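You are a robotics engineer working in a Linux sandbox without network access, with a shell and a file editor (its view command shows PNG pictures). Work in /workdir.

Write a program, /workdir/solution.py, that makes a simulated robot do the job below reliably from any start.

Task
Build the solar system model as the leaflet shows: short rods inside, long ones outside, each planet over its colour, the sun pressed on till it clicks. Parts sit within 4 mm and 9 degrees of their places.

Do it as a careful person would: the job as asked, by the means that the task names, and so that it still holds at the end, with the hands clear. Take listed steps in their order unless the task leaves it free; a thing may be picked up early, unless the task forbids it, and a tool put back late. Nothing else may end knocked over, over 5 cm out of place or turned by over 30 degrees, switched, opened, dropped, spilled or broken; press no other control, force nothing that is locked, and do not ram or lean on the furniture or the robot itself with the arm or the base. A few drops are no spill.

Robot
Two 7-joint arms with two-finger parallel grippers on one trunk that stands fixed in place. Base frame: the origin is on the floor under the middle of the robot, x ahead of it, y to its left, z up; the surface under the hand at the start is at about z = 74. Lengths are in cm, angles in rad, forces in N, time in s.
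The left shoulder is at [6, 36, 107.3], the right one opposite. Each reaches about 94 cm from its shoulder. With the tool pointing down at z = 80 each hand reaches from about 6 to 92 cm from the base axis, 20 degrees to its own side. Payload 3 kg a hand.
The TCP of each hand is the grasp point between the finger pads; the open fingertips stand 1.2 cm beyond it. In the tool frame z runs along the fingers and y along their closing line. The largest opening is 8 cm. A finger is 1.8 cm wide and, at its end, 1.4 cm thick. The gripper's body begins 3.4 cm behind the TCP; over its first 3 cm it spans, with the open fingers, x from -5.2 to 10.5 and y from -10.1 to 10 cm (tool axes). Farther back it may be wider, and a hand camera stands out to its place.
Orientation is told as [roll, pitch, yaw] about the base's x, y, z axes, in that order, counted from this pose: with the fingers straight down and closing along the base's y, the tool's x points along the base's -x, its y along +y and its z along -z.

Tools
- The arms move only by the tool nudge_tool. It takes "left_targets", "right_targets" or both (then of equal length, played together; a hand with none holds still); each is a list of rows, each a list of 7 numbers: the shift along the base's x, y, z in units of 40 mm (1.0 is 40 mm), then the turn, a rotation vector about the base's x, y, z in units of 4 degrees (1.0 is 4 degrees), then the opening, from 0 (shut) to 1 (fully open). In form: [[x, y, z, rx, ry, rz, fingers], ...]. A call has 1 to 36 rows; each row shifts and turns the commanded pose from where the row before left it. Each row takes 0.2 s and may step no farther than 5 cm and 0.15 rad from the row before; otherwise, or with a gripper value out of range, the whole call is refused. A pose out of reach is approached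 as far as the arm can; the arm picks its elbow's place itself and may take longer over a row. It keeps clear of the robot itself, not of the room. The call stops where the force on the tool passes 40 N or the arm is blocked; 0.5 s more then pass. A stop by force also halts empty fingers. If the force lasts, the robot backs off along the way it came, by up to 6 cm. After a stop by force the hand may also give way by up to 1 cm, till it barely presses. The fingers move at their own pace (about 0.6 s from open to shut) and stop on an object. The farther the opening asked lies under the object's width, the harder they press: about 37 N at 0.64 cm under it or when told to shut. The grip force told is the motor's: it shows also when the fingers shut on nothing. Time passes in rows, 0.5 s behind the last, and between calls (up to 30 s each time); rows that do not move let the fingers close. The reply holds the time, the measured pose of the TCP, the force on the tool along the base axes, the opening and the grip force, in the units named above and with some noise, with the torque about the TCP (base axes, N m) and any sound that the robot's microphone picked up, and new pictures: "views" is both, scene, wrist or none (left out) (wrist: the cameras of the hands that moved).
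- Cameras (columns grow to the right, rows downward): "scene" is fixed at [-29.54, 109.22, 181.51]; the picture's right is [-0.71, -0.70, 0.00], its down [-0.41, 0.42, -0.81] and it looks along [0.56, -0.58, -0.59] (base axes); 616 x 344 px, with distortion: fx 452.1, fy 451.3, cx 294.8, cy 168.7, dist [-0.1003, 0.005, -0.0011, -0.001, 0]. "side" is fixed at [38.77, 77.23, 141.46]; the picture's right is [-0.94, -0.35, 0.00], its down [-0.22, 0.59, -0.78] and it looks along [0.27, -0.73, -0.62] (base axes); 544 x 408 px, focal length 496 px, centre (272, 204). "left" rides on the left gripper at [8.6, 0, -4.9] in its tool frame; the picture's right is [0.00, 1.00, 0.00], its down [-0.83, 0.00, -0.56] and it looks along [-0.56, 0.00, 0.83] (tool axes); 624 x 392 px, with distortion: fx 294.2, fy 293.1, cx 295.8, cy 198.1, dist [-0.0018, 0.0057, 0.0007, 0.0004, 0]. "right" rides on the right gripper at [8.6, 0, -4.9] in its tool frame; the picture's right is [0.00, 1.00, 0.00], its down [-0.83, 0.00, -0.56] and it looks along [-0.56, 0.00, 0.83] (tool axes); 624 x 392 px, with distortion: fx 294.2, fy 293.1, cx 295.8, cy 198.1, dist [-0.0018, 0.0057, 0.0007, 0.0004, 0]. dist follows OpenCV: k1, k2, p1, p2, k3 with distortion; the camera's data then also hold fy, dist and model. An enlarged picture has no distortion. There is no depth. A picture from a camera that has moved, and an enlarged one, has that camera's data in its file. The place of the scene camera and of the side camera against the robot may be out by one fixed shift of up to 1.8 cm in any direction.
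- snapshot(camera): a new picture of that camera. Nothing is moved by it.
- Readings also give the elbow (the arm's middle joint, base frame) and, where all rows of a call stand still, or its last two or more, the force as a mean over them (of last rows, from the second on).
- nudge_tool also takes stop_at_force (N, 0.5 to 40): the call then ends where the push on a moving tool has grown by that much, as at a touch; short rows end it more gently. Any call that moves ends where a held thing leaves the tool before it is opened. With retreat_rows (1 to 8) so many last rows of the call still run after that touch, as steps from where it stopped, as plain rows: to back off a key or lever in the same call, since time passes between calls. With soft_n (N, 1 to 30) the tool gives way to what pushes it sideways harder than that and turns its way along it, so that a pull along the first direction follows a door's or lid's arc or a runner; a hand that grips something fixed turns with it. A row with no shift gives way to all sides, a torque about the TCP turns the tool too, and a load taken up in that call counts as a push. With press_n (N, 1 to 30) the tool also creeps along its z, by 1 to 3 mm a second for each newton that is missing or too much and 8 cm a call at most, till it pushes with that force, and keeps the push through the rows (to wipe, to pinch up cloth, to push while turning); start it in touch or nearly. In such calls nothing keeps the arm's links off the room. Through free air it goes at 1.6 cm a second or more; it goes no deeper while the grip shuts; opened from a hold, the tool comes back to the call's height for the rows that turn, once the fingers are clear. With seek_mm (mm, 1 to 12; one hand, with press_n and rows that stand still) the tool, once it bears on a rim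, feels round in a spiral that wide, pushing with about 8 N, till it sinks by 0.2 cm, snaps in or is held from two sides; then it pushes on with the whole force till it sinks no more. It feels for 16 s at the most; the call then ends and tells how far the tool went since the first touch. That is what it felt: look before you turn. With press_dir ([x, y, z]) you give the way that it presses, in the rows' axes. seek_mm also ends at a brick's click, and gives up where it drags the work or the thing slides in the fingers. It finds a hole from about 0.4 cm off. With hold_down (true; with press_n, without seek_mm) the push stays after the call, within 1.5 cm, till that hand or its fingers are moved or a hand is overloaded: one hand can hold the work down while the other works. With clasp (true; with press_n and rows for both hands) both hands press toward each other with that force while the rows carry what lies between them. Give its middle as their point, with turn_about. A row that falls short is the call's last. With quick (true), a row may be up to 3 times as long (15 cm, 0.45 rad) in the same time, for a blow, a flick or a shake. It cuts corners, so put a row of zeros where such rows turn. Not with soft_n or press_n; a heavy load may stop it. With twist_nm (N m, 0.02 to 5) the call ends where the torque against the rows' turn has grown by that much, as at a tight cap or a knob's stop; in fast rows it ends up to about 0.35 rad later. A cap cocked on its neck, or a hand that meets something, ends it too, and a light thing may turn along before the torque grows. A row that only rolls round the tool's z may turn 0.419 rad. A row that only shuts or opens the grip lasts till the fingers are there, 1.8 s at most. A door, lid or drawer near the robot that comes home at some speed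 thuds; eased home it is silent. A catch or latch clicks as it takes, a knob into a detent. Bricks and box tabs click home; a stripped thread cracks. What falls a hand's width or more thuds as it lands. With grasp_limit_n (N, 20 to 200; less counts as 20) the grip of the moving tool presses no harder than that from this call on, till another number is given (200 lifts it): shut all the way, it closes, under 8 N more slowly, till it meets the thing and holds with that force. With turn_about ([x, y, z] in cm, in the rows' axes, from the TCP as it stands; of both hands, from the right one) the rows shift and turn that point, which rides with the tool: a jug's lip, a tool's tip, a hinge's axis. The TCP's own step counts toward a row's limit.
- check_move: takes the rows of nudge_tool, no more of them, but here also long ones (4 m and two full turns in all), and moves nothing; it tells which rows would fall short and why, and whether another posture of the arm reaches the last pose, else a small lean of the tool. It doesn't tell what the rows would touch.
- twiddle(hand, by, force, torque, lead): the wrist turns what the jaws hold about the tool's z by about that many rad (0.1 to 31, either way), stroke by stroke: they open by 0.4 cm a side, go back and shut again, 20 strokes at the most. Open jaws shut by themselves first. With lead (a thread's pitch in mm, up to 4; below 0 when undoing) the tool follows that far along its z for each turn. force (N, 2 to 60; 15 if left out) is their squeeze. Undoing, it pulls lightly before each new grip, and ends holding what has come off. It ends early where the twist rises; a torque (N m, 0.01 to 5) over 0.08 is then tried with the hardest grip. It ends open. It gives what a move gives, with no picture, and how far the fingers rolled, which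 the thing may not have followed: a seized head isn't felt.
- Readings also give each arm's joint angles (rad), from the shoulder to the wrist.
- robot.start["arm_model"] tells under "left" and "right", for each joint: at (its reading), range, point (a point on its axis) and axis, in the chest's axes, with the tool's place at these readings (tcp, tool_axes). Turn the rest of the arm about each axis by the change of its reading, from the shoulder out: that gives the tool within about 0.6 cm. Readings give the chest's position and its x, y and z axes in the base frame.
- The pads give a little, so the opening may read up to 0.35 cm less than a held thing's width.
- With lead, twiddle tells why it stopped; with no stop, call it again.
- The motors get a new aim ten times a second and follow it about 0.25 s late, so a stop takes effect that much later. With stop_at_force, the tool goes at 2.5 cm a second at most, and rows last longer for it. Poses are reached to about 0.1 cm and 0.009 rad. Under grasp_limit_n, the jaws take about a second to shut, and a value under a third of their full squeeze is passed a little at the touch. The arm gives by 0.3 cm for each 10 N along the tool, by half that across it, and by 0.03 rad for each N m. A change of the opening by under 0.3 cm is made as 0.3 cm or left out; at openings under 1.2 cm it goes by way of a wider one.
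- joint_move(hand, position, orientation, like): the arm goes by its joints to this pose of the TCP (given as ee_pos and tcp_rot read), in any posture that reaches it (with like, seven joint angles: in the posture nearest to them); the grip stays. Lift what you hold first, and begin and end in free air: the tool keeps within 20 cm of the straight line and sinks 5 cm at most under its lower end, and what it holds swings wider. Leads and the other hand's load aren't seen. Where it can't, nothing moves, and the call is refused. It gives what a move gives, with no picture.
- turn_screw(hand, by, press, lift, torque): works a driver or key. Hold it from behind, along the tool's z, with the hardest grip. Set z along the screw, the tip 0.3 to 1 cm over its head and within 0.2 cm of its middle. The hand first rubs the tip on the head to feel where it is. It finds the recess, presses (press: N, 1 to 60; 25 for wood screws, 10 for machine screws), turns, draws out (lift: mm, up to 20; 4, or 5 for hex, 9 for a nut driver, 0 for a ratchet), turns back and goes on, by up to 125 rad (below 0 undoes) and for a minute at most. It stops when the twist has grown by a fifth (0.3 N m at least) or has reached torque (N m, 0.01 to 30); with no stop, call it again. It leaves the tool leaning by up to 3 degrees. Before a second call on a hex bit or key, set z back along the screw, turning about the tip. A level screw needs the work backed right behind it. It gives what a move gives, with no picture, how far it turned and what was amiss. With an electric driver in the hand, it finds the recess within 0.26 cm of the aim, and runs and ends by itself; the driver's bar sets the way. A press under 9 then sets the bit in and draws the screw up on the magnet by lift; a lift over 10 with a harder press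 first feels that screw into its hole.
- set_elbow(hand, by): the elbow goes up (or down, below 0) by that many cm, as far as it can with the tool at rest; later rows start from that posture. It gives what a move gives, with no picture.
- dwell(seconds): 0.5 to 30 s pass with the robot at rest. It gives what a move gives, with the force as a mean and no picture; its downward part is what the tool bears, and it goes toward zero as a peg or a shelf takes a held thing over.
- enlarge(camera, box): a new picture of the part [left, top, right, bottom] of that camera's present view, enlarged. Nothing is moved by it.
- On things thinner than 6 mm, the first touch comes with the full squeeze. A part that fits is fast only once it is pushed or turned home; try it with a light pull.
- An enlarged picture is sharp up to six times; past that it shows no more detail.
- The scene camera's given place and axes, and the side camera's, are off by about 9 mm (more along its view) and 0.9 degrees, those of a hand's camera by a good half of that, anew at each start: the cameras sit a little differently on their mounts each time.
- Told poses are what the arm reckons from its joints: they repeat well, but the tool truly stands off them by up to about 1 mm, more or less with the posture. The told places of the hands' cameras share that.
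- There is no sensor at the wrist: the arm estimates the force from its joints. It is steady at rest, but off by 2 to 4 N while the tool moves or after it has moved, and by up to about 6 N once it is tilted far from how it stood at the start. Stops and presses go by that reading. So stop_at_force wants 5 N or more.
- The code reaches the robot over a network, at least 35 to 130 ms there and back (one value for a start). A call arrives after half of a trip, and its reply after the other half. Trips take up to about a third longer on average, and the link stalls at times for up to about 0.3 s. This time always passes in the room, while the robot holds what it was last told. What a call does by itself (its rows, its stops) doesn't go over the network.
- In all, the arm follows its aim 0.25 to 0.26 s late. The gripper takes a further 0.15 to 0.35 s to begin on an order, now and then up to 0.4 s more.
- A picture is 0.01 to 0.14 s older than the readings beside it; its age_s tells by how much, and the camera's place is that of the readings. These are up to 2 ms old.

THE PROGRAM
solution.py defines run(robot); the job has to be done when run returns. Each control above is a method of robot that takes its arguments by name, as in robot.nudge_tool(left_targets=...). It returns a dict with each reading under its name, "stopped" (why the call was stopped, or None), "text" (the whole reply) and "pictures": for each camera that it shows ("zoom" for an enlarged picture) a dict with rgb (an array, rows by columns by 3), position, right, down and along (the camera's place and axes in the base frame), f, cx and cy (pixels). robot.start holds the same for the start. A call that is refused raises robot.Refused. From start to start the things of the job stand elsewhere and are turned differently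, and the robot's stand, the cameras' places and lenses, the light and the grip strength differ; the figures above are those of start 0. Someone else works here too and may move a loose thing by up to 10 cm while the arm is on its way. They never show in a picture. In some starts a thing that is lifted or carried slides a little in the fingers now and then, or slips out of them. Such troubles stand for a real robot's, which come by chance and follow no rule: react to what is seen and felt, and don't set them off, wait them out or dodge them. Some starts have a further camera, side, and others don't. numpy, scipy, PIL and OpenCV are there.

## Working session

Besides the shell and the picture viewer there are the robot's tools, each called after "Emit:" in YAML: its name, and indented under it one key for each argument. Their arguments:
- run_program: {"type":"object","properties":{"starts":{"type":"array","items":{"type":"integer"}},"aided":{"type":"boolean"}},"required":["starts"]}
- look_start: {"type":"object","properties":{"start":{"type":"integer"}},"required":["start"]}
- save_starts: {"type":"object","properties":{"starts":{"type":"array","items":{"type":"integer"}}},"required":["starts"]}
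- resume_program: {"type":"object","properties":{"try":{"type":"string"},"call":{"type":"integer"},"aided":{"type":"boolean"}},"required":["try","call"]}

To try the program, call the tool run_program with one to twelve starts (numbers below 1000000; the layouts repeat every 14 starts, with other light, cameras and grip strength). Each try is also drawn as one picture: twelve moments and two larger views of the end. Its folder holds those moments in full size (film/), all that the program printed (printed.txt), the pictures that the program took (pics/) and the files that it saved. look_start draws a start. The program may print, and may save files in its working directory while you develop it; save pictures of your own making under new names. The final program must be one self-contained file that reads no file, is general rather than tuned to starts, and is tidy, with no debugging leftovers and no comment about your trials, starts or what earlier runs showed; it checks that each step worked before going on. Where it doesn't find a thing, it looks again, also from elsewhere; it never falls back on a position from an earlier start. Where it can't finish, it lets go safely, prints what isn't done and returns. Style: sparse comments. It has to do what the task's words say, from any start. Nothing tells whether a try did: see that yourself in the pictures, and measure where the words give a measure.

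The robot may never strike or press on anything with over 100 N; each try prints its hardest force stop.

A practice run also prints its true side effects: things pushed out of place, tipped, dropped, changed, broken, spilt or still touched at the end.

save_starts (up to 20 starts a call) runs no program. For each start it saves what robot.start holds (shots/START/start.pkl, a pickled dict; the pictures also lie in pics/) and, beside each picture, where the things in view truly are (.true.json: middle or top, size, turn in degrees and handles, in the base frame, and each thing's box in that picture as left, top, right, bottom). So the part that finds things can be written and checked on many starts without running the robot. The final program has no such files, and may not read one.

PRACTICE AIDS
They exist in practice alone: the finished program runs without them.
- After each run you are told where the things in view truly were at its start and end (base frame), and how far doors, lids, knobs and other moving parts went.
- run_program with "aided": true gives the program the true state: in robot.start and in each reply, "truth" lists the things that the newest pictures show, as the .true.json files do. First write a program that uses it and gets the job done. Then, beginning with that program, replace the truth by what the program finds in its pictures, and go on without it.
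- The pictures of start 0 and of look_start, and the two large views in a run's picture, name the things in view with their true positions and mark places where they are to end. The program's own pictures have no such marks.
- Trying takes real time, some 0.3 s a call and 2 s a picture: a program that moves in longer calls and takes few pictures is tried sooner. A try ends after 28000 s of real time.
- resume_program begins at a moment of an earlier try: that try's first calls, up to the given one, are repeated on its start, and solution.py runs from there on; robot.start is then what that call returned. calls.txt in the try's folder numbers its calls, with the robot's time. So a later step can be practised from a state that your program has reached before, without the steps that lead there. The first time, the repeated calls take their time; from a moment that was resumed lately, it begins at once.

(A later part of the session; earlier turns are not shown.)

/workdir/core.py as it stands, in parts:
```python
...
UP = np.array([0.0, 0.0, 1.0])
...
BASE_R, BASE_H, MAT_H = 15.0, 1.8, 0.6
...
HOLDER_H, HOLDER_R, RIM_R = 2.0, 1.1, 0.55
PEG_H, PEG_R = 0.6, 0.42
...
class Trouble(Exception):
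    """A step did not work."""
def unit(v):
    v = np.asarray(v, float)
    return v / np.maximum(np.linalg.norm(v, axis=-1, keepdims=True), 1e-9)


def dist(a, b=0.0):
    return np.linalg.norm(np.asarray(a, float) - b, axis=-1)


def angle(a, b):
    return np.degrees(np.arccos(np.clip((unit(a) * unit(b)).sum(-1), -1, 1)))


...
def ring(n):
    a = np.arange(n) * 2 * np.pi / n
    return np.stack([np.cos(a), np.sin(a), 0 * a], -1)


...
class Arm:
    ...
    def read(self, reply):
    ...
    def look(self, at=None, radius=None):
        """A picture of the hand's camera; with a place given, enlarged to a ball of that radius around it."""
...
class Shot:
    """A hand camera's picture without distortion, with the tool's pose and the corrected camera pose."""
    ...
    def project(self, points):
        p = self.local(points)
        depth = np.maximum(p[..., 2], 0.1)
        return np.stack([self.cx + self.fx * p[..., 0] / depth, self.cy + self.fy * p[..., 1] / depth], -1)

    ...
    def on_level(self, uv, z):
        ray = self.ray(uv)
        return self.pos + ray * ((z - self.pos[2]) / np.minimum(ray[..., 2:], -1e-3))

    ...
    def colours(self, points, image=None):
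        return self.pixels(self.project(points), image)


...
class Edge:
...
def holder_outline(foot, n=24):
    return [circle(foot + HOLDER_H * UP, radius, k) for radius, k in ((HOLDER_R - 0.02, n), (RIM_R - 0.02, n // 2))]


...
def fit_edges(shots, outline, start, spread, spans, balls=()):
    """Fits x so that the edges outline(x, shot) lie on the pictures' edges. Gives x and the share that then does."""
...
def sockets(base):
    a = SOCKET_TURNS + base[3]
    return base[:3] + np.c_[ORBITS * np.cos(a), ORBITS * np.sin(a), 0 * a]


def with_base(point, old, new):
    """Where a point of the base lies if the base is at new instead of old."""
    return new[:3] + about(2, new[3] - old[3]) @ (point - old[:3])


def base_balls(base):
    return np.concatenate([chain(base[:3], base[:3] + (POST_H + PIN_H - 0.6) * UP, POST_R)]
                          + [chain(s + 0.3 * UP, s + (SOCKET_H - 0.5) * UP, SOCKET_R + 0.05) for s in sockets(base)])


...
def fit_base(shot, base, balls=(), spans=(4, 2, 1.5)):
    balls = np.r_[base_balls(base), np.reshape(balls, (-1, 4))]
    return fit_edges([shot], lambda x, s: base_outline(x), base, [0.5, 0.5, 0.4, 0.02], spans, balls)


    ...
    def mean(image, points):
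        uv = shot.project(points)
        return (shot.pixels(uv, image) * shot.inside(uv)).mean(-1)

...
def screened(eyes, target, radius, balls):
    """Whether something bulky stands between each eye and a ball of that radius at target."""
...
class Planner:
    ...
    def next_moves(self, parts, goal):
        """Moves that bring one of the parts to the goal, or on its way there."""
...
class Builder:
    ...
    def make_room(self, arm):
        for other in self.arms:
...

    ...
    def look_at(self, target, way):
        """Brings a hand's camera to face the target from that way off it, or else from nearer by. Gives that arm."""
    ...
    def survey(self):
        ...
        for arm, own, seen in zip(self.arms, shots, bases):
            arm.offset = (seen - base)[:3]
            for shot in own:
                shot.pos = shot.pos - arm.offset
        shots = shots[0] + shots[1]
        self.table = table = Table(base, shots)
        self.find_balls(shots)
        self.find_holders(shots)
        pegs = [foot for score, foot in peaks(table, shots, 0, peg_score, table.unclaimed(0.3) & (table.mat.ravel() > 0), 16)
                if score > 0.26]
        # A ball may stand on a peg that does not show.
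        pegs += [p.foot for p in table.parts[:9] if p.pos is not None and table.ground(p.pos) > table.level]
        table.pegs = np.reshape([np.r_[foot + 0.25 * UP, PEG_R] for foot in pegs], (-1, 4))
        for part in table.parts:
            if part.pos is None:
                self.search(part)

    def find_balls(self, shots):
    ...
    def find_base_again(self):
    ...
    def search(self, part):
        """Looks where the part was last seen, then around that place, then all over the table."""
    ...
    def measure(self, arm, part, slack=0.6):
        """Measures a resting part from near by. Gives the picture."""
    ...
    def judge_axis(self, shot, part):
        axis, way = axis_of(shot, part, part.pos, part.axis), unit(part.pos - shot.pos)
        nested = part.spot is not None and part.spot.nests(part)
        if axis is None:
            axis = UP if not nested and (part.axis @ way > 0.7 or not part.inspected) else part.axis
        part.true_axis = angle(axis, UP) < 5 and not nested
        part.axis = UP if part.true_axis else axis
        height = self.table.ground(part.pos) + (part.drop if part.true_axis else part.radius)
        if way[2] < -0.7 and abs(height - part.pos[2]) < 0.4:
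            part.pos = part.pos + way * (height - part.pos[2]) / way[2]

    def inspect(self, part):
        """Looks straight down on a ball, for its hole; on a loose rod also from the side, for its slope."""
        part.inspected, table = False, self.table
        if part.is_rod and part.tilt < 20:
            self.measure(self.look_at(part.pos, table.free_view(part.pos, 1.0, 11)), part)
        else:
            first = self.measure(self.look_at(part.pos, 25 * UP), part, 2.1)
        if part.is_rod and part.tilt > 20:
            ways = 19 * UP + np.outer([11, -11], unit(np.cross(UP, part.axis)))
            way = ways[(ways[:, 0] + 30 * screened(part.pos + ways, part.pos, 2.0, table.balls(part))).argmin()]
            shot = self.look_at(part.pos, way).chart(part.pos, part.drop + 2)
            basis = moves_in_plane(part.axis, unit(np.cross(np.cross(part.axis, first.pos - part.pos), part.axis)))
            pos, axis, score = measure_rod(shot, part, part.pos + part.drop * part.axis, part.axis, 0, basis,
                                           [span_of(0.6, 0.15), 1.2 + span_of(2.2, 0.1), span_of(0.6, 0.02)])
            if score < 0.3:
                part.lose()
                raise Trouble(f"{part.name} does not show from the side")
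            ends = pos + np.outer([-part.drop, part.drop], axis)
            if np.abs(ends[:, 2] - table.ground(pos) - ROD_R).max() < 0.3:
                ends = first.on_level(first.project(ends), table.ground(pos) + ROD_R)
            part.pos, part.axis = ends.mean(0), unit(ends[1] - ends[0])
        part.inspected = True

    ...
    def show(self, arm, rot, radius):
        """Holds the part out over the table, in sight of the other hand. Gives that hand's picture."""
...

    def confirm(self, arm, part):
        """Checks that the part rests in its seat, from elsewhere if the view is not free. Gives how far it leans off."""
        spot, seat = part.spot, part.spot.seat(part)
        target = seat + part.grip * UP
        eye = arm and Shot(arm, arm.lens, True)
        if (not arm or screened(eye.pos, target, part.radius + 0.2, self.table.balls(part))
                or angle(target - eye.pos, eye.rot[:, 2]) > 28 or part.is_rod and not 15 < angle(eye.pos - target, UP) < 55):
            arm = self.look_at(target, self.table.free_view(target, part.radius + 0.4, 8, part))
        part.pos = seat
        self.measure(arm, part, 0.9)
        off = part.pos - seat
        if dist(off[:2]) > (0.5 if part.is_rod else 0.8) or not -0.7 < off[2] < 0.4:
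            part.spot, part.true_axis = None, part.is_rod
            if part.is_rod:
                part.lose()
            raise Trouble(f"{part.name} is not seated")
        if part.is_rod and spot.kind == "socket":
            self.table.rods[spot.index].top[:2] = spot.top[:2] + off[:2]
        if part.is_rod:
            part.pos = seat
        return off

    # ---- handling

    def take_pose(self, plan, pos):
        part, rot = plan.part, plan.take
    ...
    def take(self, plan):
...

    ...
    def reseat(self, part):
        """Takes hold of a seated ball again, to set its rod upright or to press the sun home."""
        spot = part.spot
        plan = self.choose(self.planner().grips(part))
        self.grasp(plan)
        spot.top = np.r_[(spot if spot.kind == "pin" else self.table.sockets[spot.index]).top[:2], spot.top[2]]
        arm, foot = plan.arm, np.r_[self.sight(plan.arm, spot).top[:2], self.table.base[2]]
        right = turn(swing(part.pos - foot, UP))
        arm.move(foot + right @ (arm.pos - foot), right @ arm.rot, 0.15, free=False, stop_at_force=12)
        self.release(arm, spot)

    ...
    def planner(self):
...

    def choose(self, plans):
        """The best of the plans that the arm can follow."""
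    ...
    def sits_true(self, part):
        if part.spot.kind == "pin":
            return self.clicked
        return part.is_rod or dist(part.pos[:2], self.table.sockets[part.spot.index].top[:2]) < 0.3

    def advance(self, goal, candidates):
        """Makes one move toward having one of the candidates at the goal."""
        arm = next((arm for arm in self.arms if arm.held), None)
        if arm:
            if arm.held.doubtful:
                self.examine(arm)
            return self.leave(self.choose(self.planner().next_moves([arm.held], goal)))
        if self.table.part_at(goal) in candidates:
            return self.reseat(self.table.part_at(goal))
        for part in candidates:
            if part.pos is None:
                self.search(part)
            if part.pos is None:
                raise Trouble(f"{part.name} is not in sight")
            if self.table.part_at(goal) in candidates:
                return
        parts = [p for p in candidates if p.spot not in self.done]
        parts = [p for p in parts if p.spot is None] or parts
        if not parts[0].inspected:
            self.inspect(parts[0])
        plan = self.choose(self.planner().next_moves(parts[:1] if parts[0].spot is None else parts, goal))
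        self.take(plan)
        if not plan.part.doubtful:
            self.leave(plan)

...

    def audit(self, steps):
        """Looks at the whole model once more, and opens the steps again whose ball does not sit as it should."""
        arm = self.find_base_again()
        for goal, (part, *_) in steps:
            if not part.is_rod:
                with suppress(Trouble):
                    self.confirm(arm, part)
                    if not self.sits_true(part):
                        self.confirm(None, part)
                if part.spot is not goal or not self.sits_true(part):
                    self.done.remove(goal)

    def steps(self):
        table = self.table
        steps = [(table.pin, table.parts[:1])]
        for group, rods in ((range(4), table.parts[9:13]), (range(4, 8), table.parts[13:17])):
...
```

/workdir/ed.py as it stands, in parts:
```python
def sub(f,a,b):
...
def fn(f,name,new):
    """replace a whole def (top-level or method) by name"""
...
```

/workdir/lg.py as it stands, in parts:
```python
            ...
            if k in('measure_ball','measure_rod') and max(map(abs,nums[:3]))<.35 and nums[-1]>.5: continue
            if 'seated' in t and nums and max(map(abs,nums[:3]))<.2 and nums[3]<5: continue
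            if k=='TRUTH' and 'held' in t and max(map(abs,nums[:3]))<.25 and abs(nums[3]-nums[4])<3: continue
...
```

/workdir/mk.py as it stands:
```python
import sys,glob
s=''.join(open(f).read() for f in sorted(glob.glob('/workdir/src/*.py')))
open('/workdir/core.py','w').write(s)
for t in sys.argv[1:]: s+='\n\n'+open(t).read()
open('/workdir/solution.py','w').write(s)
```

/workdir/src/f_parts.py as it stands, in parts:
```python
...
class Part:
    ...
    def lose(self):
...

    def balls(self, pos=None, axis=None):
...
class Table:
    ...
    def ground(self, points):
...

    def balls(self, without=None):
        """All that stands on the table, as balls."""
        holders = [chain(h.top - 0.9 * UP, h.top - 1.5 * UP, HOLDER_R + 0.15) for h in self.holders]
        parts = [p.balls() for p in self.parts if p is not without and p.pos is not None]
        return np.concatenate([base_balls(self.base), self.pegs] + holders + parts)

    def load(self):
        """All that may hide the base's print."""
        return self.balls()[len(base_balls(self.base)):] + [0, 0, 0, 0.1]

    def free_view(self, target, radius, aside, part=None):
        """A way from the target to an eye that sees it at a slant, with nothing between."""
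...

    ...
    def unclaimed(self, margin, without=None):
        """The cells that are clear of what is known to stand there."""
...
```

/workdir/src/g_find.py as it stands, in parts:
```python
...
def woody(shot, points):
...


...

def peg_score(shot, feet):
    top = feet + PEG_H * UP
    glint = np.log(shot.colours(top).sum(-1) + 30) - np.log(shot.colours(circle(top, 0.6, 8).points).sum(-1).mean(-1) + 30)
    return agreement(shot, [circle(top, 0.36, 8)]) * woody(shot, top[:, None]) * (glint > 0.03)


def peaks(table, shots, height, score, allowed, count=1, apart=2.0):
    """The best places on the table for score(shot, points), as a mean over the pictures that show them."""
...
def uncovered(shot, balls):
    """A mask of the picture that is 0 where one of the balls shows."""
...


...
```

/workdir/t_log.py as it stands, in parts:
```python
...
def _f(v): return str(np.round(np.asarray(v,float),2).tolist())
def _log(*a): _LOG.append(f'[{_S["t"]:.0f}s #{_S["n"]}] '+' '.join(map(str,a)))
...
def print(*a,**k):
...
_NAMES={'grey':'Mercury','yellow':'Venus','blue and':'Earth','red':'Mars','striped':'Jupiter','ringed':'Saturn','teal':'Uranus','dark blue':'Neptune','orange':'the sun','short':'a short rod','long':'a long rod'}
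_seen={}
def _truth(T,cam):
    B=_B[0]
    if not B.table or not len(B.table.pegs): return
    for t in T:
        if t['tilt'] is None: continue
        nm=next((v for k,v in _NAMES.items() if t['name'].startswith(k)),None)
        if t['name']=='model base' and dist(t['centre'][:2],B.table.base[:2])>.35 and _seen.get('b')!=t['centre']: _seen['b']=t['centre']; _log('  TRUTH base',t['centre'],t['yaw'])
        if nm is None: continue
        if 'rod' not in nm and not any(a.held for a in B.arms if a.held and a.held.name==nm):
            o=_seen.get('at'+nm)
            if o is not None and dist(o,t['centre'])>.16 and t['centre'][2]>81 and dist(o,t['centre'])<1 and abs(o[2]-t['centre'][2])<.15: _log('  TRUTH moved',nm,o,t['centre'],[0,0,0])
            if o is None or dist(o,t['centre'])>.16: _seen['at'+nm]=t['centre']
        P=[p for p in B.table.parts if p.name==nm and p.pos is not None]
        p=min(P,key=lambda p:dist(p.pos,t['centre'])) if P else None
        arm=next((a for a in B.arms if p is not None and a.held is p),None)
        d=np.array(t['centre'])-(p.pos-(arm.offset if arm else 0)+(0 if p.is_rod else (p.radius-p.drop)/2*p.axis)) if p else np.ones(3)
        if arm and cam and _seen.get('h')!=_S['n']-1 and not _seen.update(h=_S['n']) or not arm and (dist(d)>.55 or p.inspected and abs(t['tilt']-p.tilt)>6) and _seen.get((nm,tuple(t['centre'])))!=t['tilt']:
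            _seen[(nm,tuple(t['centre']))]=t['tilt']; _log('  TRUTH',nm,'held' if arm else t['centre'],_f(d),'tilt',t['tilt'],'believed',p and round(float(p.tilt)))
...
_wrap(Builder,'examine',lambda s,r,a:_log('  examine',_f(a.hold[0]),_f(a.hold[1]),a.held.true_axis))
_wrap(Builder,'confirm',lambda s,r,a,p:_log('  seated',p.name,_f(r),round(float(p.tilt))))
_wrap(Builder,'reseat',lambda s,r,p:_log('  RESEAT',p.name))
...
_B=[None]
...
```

```bash
cd /workdir && cat > /tmp/e.py <<'E'
from ed import *
fn('g_find.py','peg_score','''
def peg_score(table, shot, feet):
    """A peg's top is lighter than the mat all round it."""
    grey, top = np.log(np.maximum(shot.soft.sum(-1), 0) + 30), feet + PEG_H * UP
    clear, rim = uncovered(shot, table.balls()[len(table.pegs):] + [0, 0, 0, 0.1]), top[:, None] + 0.6 * ring(12)
    glint = shot.colours(top[:, None] + 0.15 * ring(3), grey).mean(1, keepdims=True) - shot.colours(rim, grey)
    glint = np.percentile(np.where(shot.colours(rim, clear) > 0.5, glint, 0.15), 20, axis=1)
    return np.clip(glint / 0.12, 0, 1) * shot.colours(top, clear) * woody(shot, top[:, None])


def find_pegs(table, shots, allowed, count):
    on_mat = np.isclose(table.ground(table.cells), table.level + MAT_H)
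    for score, foot in peaks(table, shots, 0, lambda s, c: peg_score(table, s, c), allowed & on_mat, count):
        if score > 0.45:
            table.add_peg(foot)
''')
sub('f_parts.py','''        return np.concatenate([base_balls(self.base), self.pegs] + holders + parts)

    def load(self):
        """All that may hide the base's print."""
        return self.balls()[len(base_balls(self.base)):] + [0, 0, 0, 0.1]
''','''        return np.concatenate([self.pegs] + holders + parts + [base_balls(self.base)])

    def load(self):
        """All that may hide the base's print."""
        return self.balls()[:-len(base_balls(self.base))] + [0, 0, 0, 0.1]

    def add_peg(self, foot):
        self.pegs = np.r_[self.pegs[dist(self.pegs[:, :2], foot[:2]) > 1], [[*foot[:2], self.level + MAT_H + 0.25, PEG_R]]]
''')
sub(J,'''        pegs = [foot for score, foot in peaks(table, shots, 0, peg_score, table.unclaimed(0.3) & (table.mat.ravel() > 0), 16)
                if score > 0.26]
        # A ball may stand on a peg that does not show.
        pegs += [p.foot for p in table.parts[:9] if p.pos is not None and table.ground(p.pos) > table.level]
        table.pegs = np.reshape([np.r_[foot + 0.25 * UP, PEG_R] for foot in pegs], (-1, 4))
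        for part in table.parts:
            if part.pos is None:
                self.search(part)
''','''        find_pegs(table, shots, table.unclaimed(0.3), 10)
        for part in table.parts:
            if part.pos is None:
                self.search(part)
            elif not part.is_rod and table.ground(part.pos) > table.level:
                # A ball may stand on a peg that does not show.
                table.add_peg(part.pos)
''')
sub(J,'''            first = self.measure(self.look_at(part.pos, 25 * UP), part, 2.1)
''','''            first = self.measure(self.look_at(part.pos, 25 * UP), part, 2.1)
            find_pegs(table, [first], dist(table.cells, part.pos[:2]) < part.width / 2 + 3, 2)
''')
# base as seen from the present pose, also for judging a seated ball
fn(J,'sight','''
    def base_in_view(self, arm):
        """The base as this arm reckons it from where it stands, or None."""
        shift = np.r_[arm.offset, 0]
        base, share = fit_base(arm.look(), self.table.base + shift, self.table.load() + shift, (7, 3.5, 2, 1.5))
        return base if share > 0.4 else None

    def sight(self, arm, spot):
        """The spot as this arm reckons it from where it stands."""
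        guess = spot.top + arm.offset
        if spot.kind == "flat" or unit(guess - arm.pos - arm.rot @ arm.mount[0])[2] > -0.55 or (arm.rot @ arm.mount[1])[2, 2] > -0.55:
            return replace(spot, top=guess)
        if spot.kind == "holder":
            x, share = fit_edges([arm.look()], lambda x, s: holder_outline(x, 40), guess - HOLDER_H * UP, [0.15, 0.15, 0.03],
                                 (4, 2, 1.5), arm.held.balls())
            return replace(spot, top=x + HOLDER_H * UP if share > 0.3 else guess)
        base = self.base_in_view(arm)
        if base is not None:
            return replace(spot, top=with_base(spot.top, self.table.base, base))
        before = spot.top
        self.find_base_again()
        if dist(spot.top, before) > 0.3:
            raise Trouble("the base has moved")
        self.make_room(arm)
        return replace(spot, top=spot.top + arm.offset)
''')
fn(J,'confirm','''
    def confirm(self, arm, part):
        """Checks that the part rests in its seat, from elsewhere if the view is not free."""
        table, spot = self.table, part.spot
        seat = part.pos = spot.seat(part)
        target = seat + part.grip * UP
        eye = arm and Shot(arm, arm.lens, True)
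        if (not arm or screened(eye.pos, target, part.radius + 0.2, table.balls(part))
                or angle(target - eye.pos, eye.rot[:, 2]) > 28 or part.is_rod and not 15 < angle(eye.pos - target, UP) < 55):
            arm = self.look_at(target, table.free_view(target, part.radius + 0.4, 8, part))
        shot = self.measure(arm, part, 0.9)
        off = part.pos - seat
        if dist(off[:2]) > (0.5 if part.is_rod else 0.9) or not -0.7 < off[2] < 0.45:
            part.spot, part.true_axis = None, part.is_rod
            if part.is_rod:
                part.lose()
            raise Trouble(f"{part.name} is not seated")
        if part.is_rod:
            part.pos = seat
        elif spot.kind == "rod":
            # How far the rod leans is told against the base's print in the same view.
            base = self.base_in_view(arm) if dist(off[:2]) > 0.15 else None
            seen = seat if base is None else with_base(seat, table.base, base) - arm.offset
            part.pos = seat + shot.on_level(shot.project(part.pos), seen[2]) - seen
''')
sub(J,'''        spot.top = np.r_[(spot if spot.kind == "pin" else self.table.sockets[spot.index]).top[:2], spot.top[2]]
''','')
sub(J,'''dist(part.pos[:2], self.table.sockets[part.spot.index].top[:2]) < 0.3''','''dist(part.pos[:2], part.spot.top[:2]) < 0.3''')
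sub(J,'''        height = self.table.ground(part.pos) + (part.drop if part.true_axis else part.radius)
''','''        height = part.spot.seat(part)[2] if part.spot else self.table.ground(part.pos) + (part.drop if part.true_axis else part.radius)
''')
sub('t_log.py',"_log('  seated',p.name,_f(r),round(float(p.tilt))))","_log('  seated',p.name,_f(p.pos-p.spot.seat(p)),round(float(p.tilt)),_tr(p)))")
sub('t_log.py',"def _truth(T,cam):\n    B=_B[0]\n","""_last=[[]]; _bt=[None]
def _tr(p):
    T=[t for t in _last[0] if t['tilt'] is not None and next((v for k,v in _NAMES.items() if t['name'].startswith(k)),None)==p.name]
    if not T or _bt[0] is None or p.spot.index is None: return ''
    t=min(T,key=lambda t:dist(t['centre'],p.pos)); b=_bt[0]
    return 'true '+_f(np.array(t['centre'][:2])-sockets(np.r_[b['centre'],np.radians(b['yaw']+90)])[p.spot.index][:2])
def _truth(T,cam):
    B=_B[0]
    if T: _last[0]=T+[t for t in _last[0] if t['name'] not in [u['name'] for u in T]]
    _bt[0]=next((t for t in T if t['name']=='model base'),_bt[0])
""")
E
python3 -c "exec(open('/tmp/e.py').read())" && python3 mk.py t_log.py && python3 -c "import solution" && sed -i "s/if 'seated' in t and nums and max(map(abs,nums\[:3\]))<.2 and nums\[3\]<5: continue/if 'seated' in t and nums and max(map(abs,nums[:3]+nums[4:]))<.25 and nums[3]<5: continue/" lg.py
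```

```text
(no output)
```

```bash
cd /workdir && cat > /tmp/e.py <<'E'
from ed import *
fn(J,'audit','''
    def audit(self, steps):
        """Looks at the whole model once more, and opens the steps again whose ball does not sit as it should."""
        self.find_base_again()
        above = min(self.arms, key=lambda arm: dist(arm.pos, self.table.base[:3]))
        for goal, (part, *_) in steps:
            for arm in () if part.is_rod else (above, None):
                part.spot, part.axis = goal, UP
                with suppress(Trouble):
                    self.confirm(arm, part)
                    if self.sits_true(part):
                        break
            if not part.is_rod and (part.spot is not goal or not self.sits_true(part)):
                self.done.remove(goal)
'''.replace('''        self.find_base_again()
        above = min(self.arms, key=lambda arm: dist(arm.pos, self.table.base[:3]))
''','''        above = self.find_base_again()
'''))
sub(J,'''        plan = self.choose(self.planner().next_moves(parts[:1] if parts[0].spot is None else parts, goal))
        self.take(plan)
''','''        moves = self.planner().next_moves(parts[:1] if parts[0].spot is None else parts, goal)
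        parts[0].inspected = bool(moves)
        plan = self.choose(moves)
        self.take(plan)
''')
E
python3 -c "exec(open('/tmp/e.py').read())" && python3 mk.py t_log.py && python3 -c "import solution" && (nohup python3 awk.py 1,4,5,8,9,12,13,16 25 > /tmp/awk.out 2>&1 &)
```

```text
(no output)
```

Emit:
run_program:
  starts: [41,42,43,44,45,46,47,48,49,50]
  aided: true

```text
start 41: the program ran to its end; ended at 1306 s after 734 calls; force stops 0; side effects: none; picture: runs/033_start41/film.png
truly, at the start (base frame, cm): model base middle [79.4, -10.5, 79.2], turned -90.0 degrees; short rod middle [69.4, 28.0, 77.3], turned -90.0 degrees; grey planet middle [86.5, 8.2, 75.6], turned -112.0 degrees; short rod middle [69.4, 22.2, 77.3], turned -90.0 degrees; yellow planet middle [73.3, 18.0, 75.9], turned 89.0 degrees; short rod middle [69.4, 16.4, 77.3], turned -90.0 degrees; blue and green planet middle [56.9, 6.9, 75.5], turned 43.0 degrees; short rod middle [69.4, 10.6, 77.3], turned -90.0 degrees; red planet middle [78.3, 21.8, 75.7], turned -99.0 degrees; long rod middle [69.4, -31.0, 79.1], turned -90.0 degrees; striped brown planet middle [75.2, -32.4, 77.1], turned 168.0 degrees; long rod middle [69.4, -36.8, 79.1], turned -90.0 degrees; ringed planet middle [60.7, -51.4, 76.0], turned -104.0 degrees; long rod middle [69.4, -42.6, 79.1], turned -90.0 degrees; teal planet middle [86.4, -31.5, 76.4], turned -90.0 degrees; long rod middle [69.4, -48.4, 79.1], turned -90.0 degrees
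truly, at the end (base frame, cm): model base middle [79.4, -10.5, 79.2], turned -90.0 degrees; short rod middle [78.8, -2.9, 79.1], turned -74.0 degrees; grey planet middle [74.2, -10.5, 81.6], turned -89.0 degrees; short rod middle [74.2, -10.5, 79.1], turned -119.0 degrees; yellow planet middle [84.1, -14.8, 81.6], turned 134.0 degrees; short rod middle [74.1, -17.4, 79.1], turned -93.0 degrees; blue and green planet middle [78.7, -2.9, 81.6], turned 62.0 degrees; short rod middle [84.1, -14.8, 79.1], turned -103.0 degrees; red planet middle [74.0, -17.4, 81.6], turned 140.0 degrees; long rod middle [85.7, 1.7, 80.9], turned -68.0 degrees; striped brown planet middle [89.3, -8.7, 85.9], turned 119.0 degrees; long rod middle [89.3, -8.7, 80.9], turned -65.0 degrees; ringed planet middle [69.8, -4.4, 85.3], turned -121.0 degrees; long rod middle [82.6, -22.5, 80.9], turned -53.0 degrees; teal planet middle [82.6, -22.5, 85.2], turned -67.0 degrees; long rod middle [69.9, -4.4, 80.9], turned -78.0 degrees
cpu 140 done 17

start 42: the program ran to its end; ended at 868 s after 489 calls; force stops 0; side effects: none; picture: runs/033_start42/film.png
truly, at the start (base frame, cm): model base middle [78.5, 6.0, 79.2], turned -90.0 degrees; short rod middle [68.5, 44.5, 77.3], turned -90.0 degrees; grey planet middle [85.5, 25.4, 75.6], turned -20.0 degrees; short rod middle [68.5, 38.7, 77.3], turned -90.0 degrees; yellow planet middle [72.8, 25.4, 75.9], turned 97.0 degrees; short rod middle [68.5, 32.9, 77.3], turned -90.0 degrees; blue and green planet middle [76.6, 42.5, 76.1], turned 91.0 degrees; short rod middle [68.5, 27.1, 77.3], turned -90.0 degrees; red planet middle [56.3, 35.1, 75.1], turned 43.0 degrees; long rod middle [68.5, -14.5, 79.1],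 turned -90.0 degrees; striped brown planet middle [59.3, -26.7, 76.5], turned -116.0 degrees; long rod middle [68.5, -20.3, 79.1], turned -90.0 degrees; ringed planet middle [84.3, -33.5, 76.5], turned 36.0 degrees; long rod middle [68.5, -26.1, 79.1], turned -90.0 degrees; teal planet middle [85.5, -15.0, 76.4], turned -90.0 degrees; long rod middle [68.5, -31.9, 79.1], turned -90.0 degrees
truly, at the end (base frame, cm): model base middle [78.5, 6.0, 79.2], turned -90.0 degrees; short rod middle [73.3, 6.0, 79.1], turned -105.0 degrees; grey planet middle [73.3, 6.0, 81.6], turned -66.0 degrees; short rod middle [77.8, 13.6, 79.1], turned -30.0 degrees; yellow planet middle [83.2, 1.7, 81.6], turned 97.0 degrees; short rod middle [73.2, -1.0, 79.1], turned -127.0 degrees; blue and green planet middle [77.8, 13.6, 81.6], turned 107.0 degrees; red planet middle [73.2, -0.9, 81.6], turned 57.0 degrees; long rod middle [84.8, 18.2, 80.9], turned -48.0 degrees; striped brown planet middle [88.5, 7.8, 85.9], turned -131.0 degrees; long rod middle [88.5, 7.8, 80.9], turned -83.0 degrees; ringed planet middle [69.0, 12.1, 85.3], turned 29.0 degrees; long rod middle [81.7, -6.1, 80.9], turned -45.0 degrees; teal planet middle [81.7, -6.1, 85.2], turned -76.0 degrees; long rod middle [69.0, 12.1, 80.9], turned -89.0 degrees; dark blue planet middle [84.8, 18.2, 85.1], turned 33.0 degrees
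cpu 62 done 17

start 43: the program ran to its end; ended at 877 s after 495 calls; force stops 0; side effects: none; picture: runs/033_start43/film.png
truly, at the start (base frame, cm): model base middle [78.5, 6.0, 79.2], turned -90.0 degrees; short rod middle [68.5, 44.5, 77.3], turned -90.0 degrees; grey planet middle [72.2, 39.8, 75.6], turned -142.0 degrees; short rod middle [68.5, 38.7, 77.3], turned -90.0 degrees; yellow planet middle [86.3, 33.4, 75.9], turned -53.0 degrees; short rod middle [68.5, 32.9, 77.3], turned -90.0 degrees; blue and green planet middle [58.0, 23.7, 75.5], turned 164.0 degrees; short rod middle [68.5, 27.1, 77.3], turned -90.0 degrees; red planet middle [59.5, 32.9, 75.1], turned -64.0 degrees; long rod middle [68.5, -14.5, 79.1], turned -90.0 degrees; striped brown planet middle [73.7, -17.5, 77.1], turned -122.0 degrees; long rod middle [68.5, -20.3, 79.1], turned -90.0 degrees; ringed planet middle [85.7, -32.6, 76.5], turned 63.0 degrees; long rod middle [68.5, -26.1, 79.1], turned -90.0 degrees; teal planet middle [85.5, -15.0, 76.4], turned -90.0 degrees; long rod middle [68.5, -31.9, 79.1], turned -90.0 degrees
truly, at the end (base frame, cm): model base middle [78.5, 6.0, 79.2], turned -90.0 degrees; short rod middle [73.3, 6.0, 79.1], turned -105.0 degrees; grey planet middle [73.3, 6.0, 81.6], turned -144.0 degrees; short rod middle [77.8, 13.6, 79.1], turned -30.0 degrees; yellow planet middle [83.2, 1.7, 81.6], turned -61.0 degrees; short rod middle [73.1, -0.9, 79.1], turned -127.0 degrees; blue and green planet middle [77.8, 13.6, 81.6], turned -166.0 degrees; short rod middle [83.2, 1.7, 79.1], turned -60.0 degrees; red planet middle [73.1, -1.0, 81.6], turned -40.0 degrees; long rod middle [84.8, 18.2, 80.9], turned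 -48.0 degrees; striped brown planet middle [88.6, 7.9, 85.9], turned -122.0 degrees; long rod middle [88.5, 7.8, 80.9], turned -74.0 degrees; ringed planet middle [68.9, 12.1, 85.3], turned 50.0 degrees; long rod middle [81.7, -6.0, 80.9], turned -46.0 degrees; teal planet middle [81.8, -6.0, 85.2], turned -75.0 degrees; long rod middle [69.0, 12.1, 80.9], turned -89.0 degrees
cpu 76 done 17

start 44: the program ran to its end; ended at 1081 s after 646 calls; force stops 0; side effects: none; picture: runs/033_start44/film.png
truly, at the start (base frame, cm): model base middle [78.5, -9.0, 79.2], turned -90.0 degrees; short rod middle [68.5, 29.5, 77.3], turned -90.0 degrees; grey planet middle [73.5, 16.1, 75.6], turned -94.0 degrees; short rod middle [68.5, 23.7, 77.3], turned -90.0 degrees; yellow planet middle [59.0, 6.9, 75.3], turned -67.0 degrees; short rod middle [68.5, 17.9, 77.3], turned -90.0 degrees; blue and green planet middle [73.3, 10.0, 76.1], turned 107.0 degrees; short rod middle [68.5, 12.1, 77.3], turned -90.0 degrees; red planet middle [76.3, 21.3, 75.7], turned 126.0 degrees; long rod middle [68.5, -29.5, 79.1], turned -90.0 degrees; striped brown planet middle [73.3, -32.9, 77.1], turned -10.0 degrees; long rod middle [68.5, -35.3, 79.1], turned -90.0 degrees; ringed planet middle [82.3, -47.8, 76.5], turned 84.0 degrees; long rod middle [68.5, -41.1, 79.1], turned -90.0 degrees; teal planet middle [85.5, -30.0, 76.4], turned -90.0 degrees; long rod middle [68.5, -46.9, 79.1], turned -90.0 degrees
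truly, at the end (base frame, cm): model base middle [78.5, -9.0, 79.2], turned -90.0 degrees; short rod middle [73.3, -9.0, 79.1], turned -90.0 degrees; grey planet middle [73.3, -8.9, 81.6], turned -68.0 degrees; short rod middle [77.9, -1.4, 79.1], turned 0.0 degrees; yellow planet middle [83.2, -13.3, 81.6], turned -127.0 degrees; short rod middle [73.2, -16.0, 79.1], turned -97.0 degrees; blue and green planet middle [77.8, -1.4, 81.6], turned 62.0 degrees; short rod middle [83.2, -13.3, 79.1], turned -112.0 degrees; red planet middle [73.2, -16.0, 81.6], turned 67.0 degrees; long rod middle [84.8, 3.2, 80.9], turned -112.0 degrees; striped brown planet middle [88.5, -7.3, 85.9], turned 3.0 degrees; long rod middle [88.5, -7.2, 80.9], turned -74.0 degrees; ringed planet middle [69.0, -2.9, 85.3], turned 83.0 degrees; long rod middle [81.7, -21.0, 80.9], turned -53.0 degrees; teal planet middle [81.7, -21.0, 85.2], turned -68.0 degrees; long rod middle [69.0, -2.9, 80.9], turned -75.0 degrees
cpu 93 done 17

start 45: the program ran to its end; ended at 1016 s after 587 calls; force stops 0; side effects: none; picture: runs/033_start45/film.png
truly, at the start (base frame, cm): model base middle [78.5, 1.0, 79.2], turned -90.0 degrees; short rod middle [68.5, 39.5, 77.3], turned -90.0 degrees; grey planet middle [62.8, 20.5, 75.6], turned 14.0 degrees; short rod middle [68.5, 33.7, 77.3], turned -90.0 degrees; yellow planet middle [82.4, 20.8, 75.9], turned 32.0 degrees; short rod middle [68.5, 27.9, 77.3], turned -90.0 degrees; blue and green planet middle [73.6, 28.9, 76.1], turned -114.0 degrees; short rod middle [68.5, 22.1, 77.3], turned -90.0 degrees; red planet middle [84.2, 32.4, 75.7], turned 100.0 degrees; long rod middle [68.5, -19.5, 79.1], turned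 -90.0 degrees; striped brown planet middle [79.6, -18.8, 77.1], turned -84.0 degrees; long rod middle [68.5, -25.3, 79.1], turned -90.0 degrees; ringed planet middle [85.6, -43.4, 75.9], turned -113.0 degrees; long rod middle [68.5, -31.1, 79.1], turned -90.0 degrees; teal planet middle [86.3, -25.4, 76.4], turned -67.0 degrees; long rod middle [68.5, -36.9, 79.1], turned -90.0 degrees
truly, at the end (base frame, cm): model base middle [78.1, 0.5, 79.2], turned -90.0 degrees; short rod middle [72.9, 0.5, 79.1], turned -106.0 degrees; grey planet middle [73.0, 0.6, 81.6], turned 8.0 degrees; short rod middle [77.5, 8.1, 79.1], turned -22.0 degrees; yellow planet middle [82.8, -3.8, 81.6], turned 146.0 degrees; short rod middle [72.8, -6.4, 79.1], turned -105.0 degrees; blue and green planet middle [77.5, 8.1, 81.6], turned -61.0 degrees; short rod middle [82.9, -3.8, 79.1], turned -52.0 degrees; red planet middle [72.8, -6.5, 81.6], turned 108.0 degrees; long rod middle [84.5, 12.7, 80.9], turned -51.0 degrees; striped brown planet middle [88.1, 2.3, 85.9], turned -144.0 degrees; long rod middle [88.1, 2.3, 80.9], turned -73.0 degrees; ringed planet middle [68.6, 6.6, 85.3], turned 171.0 degrees; long rod middle [81.3, -11.5, 80.9], turned -45.0 degrees; teal planet middle [81.4, -11.5, 85.2], turned -30.0 degrees; long rod middle [68.6, 6.6, 80.9], turned -68.0 degrees
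cpu 77 done 17

start 46: the program ran to its end; ended at 83 s after 55 calls; force stops 0; side effects: none; picture: runs/033_start46/film.png
truly, at the start (base frame, cm): model base middle [78.5, 11.0, 79.2], turned -90.0 degrees; short rod middle [68.5, 49.5, 77.3], turned -90.0 degrees; grey planet middle [85.7, 48.3, 75.6], turned -149.0 degrees; short rod middle [68.5, 43.7, 77.3], turned -90.0 degrees; yellow planet middle [72.8, 44.8, 75.9], turned 65.0 degrees; short rod middle [68.5, 37.9, 77.3], turned -90.0 degrees; blue and green planet middle [59.4, 44.2, 75.5], turned 54.0 degrees; short rod middle [68.5, 32.1, 77.3], turned -90.0 degrees; red planet middle [78.7, 47.1, 75.7], turned 76.0 degrees; long rod middle [68.5, -9.5, 79.1], turned -90.0 degrees; striped brown planet middle [59.1, -23.4, 76.5], turned -63.0 degrees; long rod middle [68.5, -15.3, 79.1], turned -90.0 degrees; ringed planet middle [74.3, -32.8, 75.9], turned -147.0 degrees; long rod middle [68.5, -21.1, 79.1], turned -90.0 degrees; teal planet middle [84.7, -8.1, 76.4], turned -45.0 degrees; long rod middle [68.5, -26.9, 79.1], turned -90.0 degrees
truly, at the end (base frame, cm): model base middle [78.5, 11.0, 79.2], turned -90.0 degrees; grey planet middle [85.7, 48.3, 75.6], turned -149.0 degrees; yellow planet middle [72.8, 44.8, 75.9], turned 65.0 degrees; blue and green planet middle [59.4, 44.2, 75.5], turned 54.0 degrees; red planet middle [78.7, 47.1, 75.7], turned 76.0 degrees; long rod middle [68.5, -9.5, 79.1], turned -90.0 degrees; striped brown planet middle [59.1, -23.4, 76.5], turned -63.0 degrees; long rod middle [68.5, -15.3, 79.1], turned -90.0 degrees; ringed planet middle [74.3, -32.8, 75.9], turned -147.0 degrees; long rod middle [68.5, -21.1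, 79.1], turned -90.0 degrees; teal planet middle [84.7, -8.1, 76.4], turned -45.0 degrees; long rod middle [68.5, -26.9, 79.1], turned -90.0 degrees; dark blue planet middle [72.8, -20.1, 76.3], turned -91.0 degrees; orange sun middle [86.1, -27.8, 77.4], turned 11.0 degrees; tea towel middle [119.2, -24.1, 76.6], its own corners [[116.6, -26.4, 74.2], [132.8, -21.9, 74.0], [125.0, -29.6, 75.2], [105.2, -29.0, 74.1]], 17% lying open; planet board middle [78.5, 11.0, 75.2], turned -90.0 degrees
File "solution.py", line 2048, in g
    if 'truth' in r: _truth(r['truth'],k.get('camera'))
                     ~~~~~~^^^^^^^^^^^^^^^^^^^^^^^^^^^^
  File "solution.py", line 2014, in _truth
    if t['tilt'] is None: continue
       ~^^^^^^^^
KeyError: 'tilt'

cpu 14 done 0

start 47: the program ran to its end; ended at 1134 s after 668 calls; force stops 0; side effects: none; picture: runs/033_start47/film.png
truly, at the start (base frame, cm): model base middle [78.5, 1.0, 79.2], turned -90.0 degrees; short rod middle [68.5, 39.5, 77.3], turned -90.0 degrees; grey planet middle [57.9, 30.7, 75.0], turned 91.0 degrees; short rod middle [68.5, 33.7, 77.3], turned -90.0 degrees; yellow planet middle [56.7, 23.4, 75.3], turned -143.0 degrees; short rod middle [68.5, 27.9, 77.3], turned -90.0 degrees; blue and green planet middle [63.5, 20.4, 76.1], turned 101.0 degrees; short rod middle [68.5, 22.1, 77.3], turned -90.0 degrees; red planet middle [74.6, 36.4, 75.7], turned 11.0 degrees; long rod middle [68.5, -19.5, 79.1], turned -90.0 degrees; striped brown planet middle [55.0, -27.8, 76.5], turned -108.0 degrees; long rod middle [68.5, -25.3, 79.1], turned -90.0 degrees; ringed planet middle [83.8, -46.6, 75.9], turned -14.0 degrees; long rod middle [68.5, -31.1, 79.1], turned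 -90.0 degrees; teal planet middle [85.5, -20.0, 76.4], turned -90.0 degrees; long rod middle [68.5, -36.9, 79.1], turned -90.0 degrees
truly, at the end (base frame, cm): model base middle [78.5, 1.0, 79.2], turned -90.0 degrees; short rod middle [73.3, 1.0, 79.1], turned -100.0 degrees; grey planet middle [73.3, 1.0, 81.6], turned 63.0 degrees; short rod middle [77.9, 8.6, 79.1], turned 7.0 degrees; yellow planet middle [83.2, -3.3, 81.6], turned -106.0 degrees; short rod middle [73.2, -6.0, 79.1], turned -142.0 degrees; blue and green planet middle [77.9, 8.6, 81.6], turned -14.0 degrees; short rod middle [83.2, -3.3, 79.1], turned -52.0 degrees; red planet middle [73.2, -6.0, 81.6], turned 27.0 degrees; long rod middle [84.8, 13.2, 80.9], turned -51.0 degrees; striped brown planet middle [88.9, 2.8, 85.9], turned 17.0 degrees; long rod middle [88.6, 2.8, 80.9], turned -74.0 degrees; ringed planet middle [70.4, -22.8, 76.5], turned 111.0 degrees; long rod middle [81.7, -11.0, 80.9], turned -57.0 degrees; teal planet middle [85.5, -20.0, 76.4], turned -90.0 degrees; long rod middle [69.0, 7.1, 80.9], turned -67.0 degrees
cpu 133 done 14

start 48: the program ran to its end; ended at 1042 s after 578 calls; force stops 0; side effects: none; picture: runs/033_start48/film.png
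truly, at the start (base frame, cm): model base middle [78.5, -4.0, 79.2], turned -90.0 degrees; short rod middle [68.5, 34.5, 77.3], turned -90.0 degrees; grey planet middle [74.5, 33.2, 75.6], turned 84.0 degrees; short rod middle [68.5, 28.7, 77.3], turned -90.0 degrees; yellow planet middle [74.0, 25.5, 75.9], turned 34.0 degrees; short rod middle [68.5, 22.9, 77.3], turned -90.0 degrees; blue and green planet middle [58.4, 23.3, 75.5], turned 171.0 degrees; short rod middle [68.5, 17.1, 77.3], turned -90.0 degrees; red planet middle [83.8, 26.0, 75.7], turned 116.0 degrees; long rod middle [68.5, -24.5, 79.1], turned -90.0 degrees; striped brown planet middle [54.3, -26.0, 76.5], turned -177.0 degrees; long rod middle [68.5, -30.3, 79.1], turned -90.0 degrees; ringed planet middle [79.2, -44.2, 76.5], turned 165.0 degrees; long rod middle [68.5, -36.1, 79.1], turned -90.0 degrees; teal planet middle [85.5, -25.0, 76.4], turned -90.0 degrees; long rod middle [68.5, -41.9, 79.1], turned -90.0 degrees
truly, at the end (base frame, cm): model base middle [78.5, -4.0, 79.2], turned -90.0 degrees; short rod middle [73.3, -4.0, 79.1], turned -90.0 degrees; grey planet middle [73.3, -4.0, 81.6], turned 53.0 degrees; short rod middle [77.9, 3.6, 79.1], turned -14.0 degrees; yellow planet middle [83.3, -8.3, 81.6], turned -49.0 degrees; short rod middle [73.2, -10.9, 79.1], turned -135.0 degrees; blue and green planet middle [77.9, 3.6, 81.6], turned -136.0 degrees; short rod middle [83.2, -8.3, 79.1], turned -89.0 degrees; red planet middle [73.2, -11.0, 81.6], turned 130.0 degrees; long rod middle [84.8, 8.2, 80.9], turned -112.0 degrees; striped brown planet middle [88.4, -2.1, 85.9], turned 160.0 degrees; long rod middle [88.5, -2.2, 80.9], turned -52.0 degrees; ringed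 planet middle [69.0, 2.1, 85.3], turned 157.0 degrees; long rod middle [81.8, -16.0, 80.9], turned -55.0 degrees; teal planet middle [81.8, -16.0, 85.2], turned -68.0 degrees; long rod middle [69.0, 2.1, 80.9], turned -45.0 degrees
cpu 94 done 17

start 49: the program ran to its end; ended at 1280 s after 791 calls; force stops 0; side effects: solar saturn on the floor; picture: runs/033_start49/film.png
truly, at the start (base frame, cm): model base middle [78.5, 1.0, 79.2], turned -90.0 degrees; short rod middle [68.5, 39.5, 77.3], turned -90.0 degrees; grey planet middle [76.2, 34.5, 75.6], turned 51.0 degrees; short rod middle [68.5, 33.7, 77.3], turned -90.0 degrees; yellow planet middle [72.6, 19.2, 75.9], turned 70.0 degrees; short rod middle [68.5, 27.9, 77.3], turned -90.0 degrees; blue and green planet middle [81.9, 32.3, 76.1], turned -111.0 degrees; short rod middle [68.5, 22.1, 77.3], turned -90.0 degrees; red planet middle [58.3, 34.9, 75.1], turned 152.0 degrees; long rod middle [68.5, -19.5, 79.1], turned -90.0 degrees; striped brown planet middle [73.6, -19.2, 77.1], turned -157.0 degrees; long rod middle [68.5, -25.3, 79.1], turned -90.0 degrees; ringed planet middle [62.9, -39.3, 76.5], turned 150.0 degrees; long rod middle [68.5, -31.1, 79.1], turned -90.0 degrees; teal planet middle [85.5, -20.0, 76.4], turned -90.0 degrees; long rod middle [68.5, -36.9, 79.1], turned -90.0 degrees
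truly, at the end (base frame, cm): model base middle [78.5, 1.0, 79.2], turned -90.0 degrees; short rod middle [73.3, 1.1, 79.1], turned -104.0 degrees; grey planet middle [73.3, 1.1, 81.6], turned 34.0 degrees; short rod middle [77.8, 8.6, 79.1], turned -15.0 degrees; yellow planet middle [83.2, -3.3, 81.6], turned 141.0 degrees; short rod middle [73.1, -5.9, 79.1], turned -143.0 degrees; blue and green planet middle [77.8, 8.6, 81.6], turned -119.0 degrees; short rod middle [83.2, -3.3, 79.1], turned -60.0 degrees; red planet middle [73.1, -5.9, 81.6], turned 36.0 degrees; long rod middle [84.8, 13.2, 80.9], turned -48.0 degrees; striped brown planet middle [88.6, 2.9, 85.9], turned -171.0 degrees; long rod middle [88.5, 2.8, 80.9], turned -71.0 degrees; ringed planet middle [22.9, -12.1, 1.9], turned -52.0 degrees; long rod middle [81.7, -11.0, 80.9], turned -48.0 degrees; teal planet middle [85.5, -20.0, 76.4], turned -90.0 degrees; long rod middle [69.0, 7.1, 80.9], turned -113.0 degrees
cpu 137 done 14

start 50: the program ran to its end; ended at 892 s after 515 calls; force stops 0; side effects: none; picture: runs/033_start50/film.png
truly, at the start (base frame, cm): model base middle [78.5, -4.0, 79.2], turned -90.0 degrees; short rod middle [68.5, 34.5, 77.3], turned -90.0 degrees; grey planet middle [59.5, 25.5, 75.0], turned -71.0 degrees; short rod middle [68.5, 28.7, 77.3], turned -90.0 degrees; yellow planet middle [76.1, 31.9, 75.9], turned -96.0 degrees; short rod middle [68.5, 22.9, 77.3], turned -90.0 degrees; blue and green planet middle [63.1, 31.5, 76.1], turned -85.0 degrees; short rod middle [68.5, 17.1, 77.3], turned -90.0 degrees; red planet middle [58.9, 15.5, 75.1], turned -163.0 degrees; long rod middle [68.5, -24.5, 79.1], turned -90.0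 degrees; striped brown planet middle [77.0, -25.0, 77.1], turned -90.0 degrees; long rod middle [68.5, -30.3, 79.1], turned -90.0 degrees; ringed planet middle [72.3, -48.4, 75.9], turned 16.0 degrees; long rod middle [68.5, -36.1, 79.1], turned -90.0 degrees; teal planet middle [85.5, -25.0, 76.4], turned -90.0 degrees; long rod middle [68.5, -41.9, 79.1], turned -90.0 degrees
truly, at the end (base frame, cm): model base middle [78.5, -4.0, 79.2], turned -90.0 degrees; short rod middle [73.3, -3.9, 79.1], turned -90.0 degrees; grey planet middle [73.3, -3.9, 81.6], turned -102.0 degrees; short rod middle [77.9, 3.6, 79.1], turned -15.0 degrees; yellow planet middle [83.2, -8.3, 81.6], turned -82.0 degrees; short rod middle [73.2, -11.0, 79.1], turned -149.0 degrees; blue and green planet middle [77.9, 3.6, 81.6], turned -168.0 degrees; short rod middle [83.2, -8.3, 79.1], turned -90.0 degrees; red planet middle [73.2, -10.9, 81.6], turned -163.0 degrees; long rod middle [84.8, 8.2, 80.9], turned -113.0 degrees; striped brown planet middle [88.6, -2.1, 85.9], turned -135.0 degrees; long rod middle [88.5, -2.2, 80.9], turned -53.0 degrees; ringed planet middle [68.9, 2.1, 85.3], turned 78.0 degrees; long rod middle [81.7, -16.0, 80.9], turned -55.0 degrees; teal planet middle [81.7, -16.0, 85.2], turned -67.0 degrees; long rod middle [68.9, 2.1, 80.9], turned -78.0 degrees
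cpu 77 done 17
```

```bash
cd /workdir; sed -i "s/if t\['tilt'\] is None: continue/if t.get('tilt') is None: continue/; s/if t\['tilt'\] is not None and next/if t.get('tilt') is not None and next/" t_log.py; cat /tmp/awk.out; python3 lg.py 033_start49 | cut -c1-170 | awk -F'[# ]' '$2>380 || NR==1' | head -70
```

```text
1 a short rod plate [0.68 0.68] 5.7s
1 a short rod table [0.76 0.76] 11.2s
4 a short rod plate [0.28 0.28] 2.0s
4 a short rod table [0.84 0.84] 5.5s
5 Mercury plate [0.56 0.56] 4.4s
5 Mercury table [0.96 0.96] 7.1s
8 Mars plate [0.44 0.44] 3.5s
8 Mars table [0.96 0.96] 6.2s
9 a long rod plate [0.44 0.44] 2.6s
9 a long rod table [0.96 0.96] 4.9s
12 a long rod plate [0.36 0.36] 2.7s
12 a long rod table [0.92 0.92] 6.6s
13 Jupiter plate [0.48 0.48] 5.4s
13 Jupiter table [0.96 0.96] 8.7s
16 Neptune plate [0.2  0.16] 2.8s
16 Neptune table [1. 1.] 7.0s
== 033_start49
#463 TRUTH Jupiter held [-0.05,-0.02,-0.64] tilt 4 believed 0
#463 measure_ball Jupiter [0.06,-0.06,-0.44] 0.98
#488 call right [62.9,-39.27,87.66] [0.4,0.1,-0.6] 4.56 stopped
#488 PRINT Saturn slipped from the fingers; trying again
#489 TRUTH Saturn [35.6,-27.0,2.2] [1.0,1.0,1.0] tilt 2 believed None
#493 loose_poses []
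#496 loose_poses []
#499 loose_poses []
#505 loose_poses []
#508 loose_poses []
#511 loose_poses []
#514 loose_poses []
#517 loose_poses []
#522 loose_poses []
#525 loose_poses []
#528 loose_poses []
#528 SEARCH Saturn False [-0.0,-0.0,1.0]
#528 PRINT Saturn is not in sight; trying again
#531 loose_poses []
#534 loose_poses []
#537 loose_poses []
#542 loose_poses []
#545 loose_poses []
#548 loose_poses []
#551 loose_poses []
#554 loose_poses []
#559 loose_poses []
#562 loose_poses []
#565 loose_poses []
#565 SEARCH Saturn False [-0.0,-0.0,1.0]
#565 PRINT Saturn is not in sight; trying again
#568 loose_poses []
#571 loose_poses []
#574 loose_poses []
#579 loose_poses []
#582 loose_poses []
#585 loose_poses []
#588 loose_poses []
#591 loose_poses []
#596 loose_poses []
#599 loose_poses []
#602 loose_poses []
#602 SEARCH Saturn False [-0.0,-0.0,1.0]
#602 PRINT Saturn is not in sight; trying again
#605 loose_poses []
#608 loose_poses []
#611 loose_poses []
#616 loose_poses []
#619 loose_poses []
#622 loose_poses []
#625 loose_poses []
#628 loose_poses []
#633 loose_poses []
#636 loose_poses []
#639 loose_poses []
#639 SEARCH Saturn False [-0.0,-0.0,1.0]
#639 PRINT Saturn is not in sight; trying again
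#642 loose_poses []
#645 loose_poses []
#648 loose_poses []
#653 loose_poses []
#656 loose_poses []
#659 loose_poses []
#662 loose_poses []
#665 loose_poses []
#670 loose_poses []
#673 loose_poses []
#676 loose_poses []
#676 SEARCH Saturn False [-0.0,-0.0,1.0]
```

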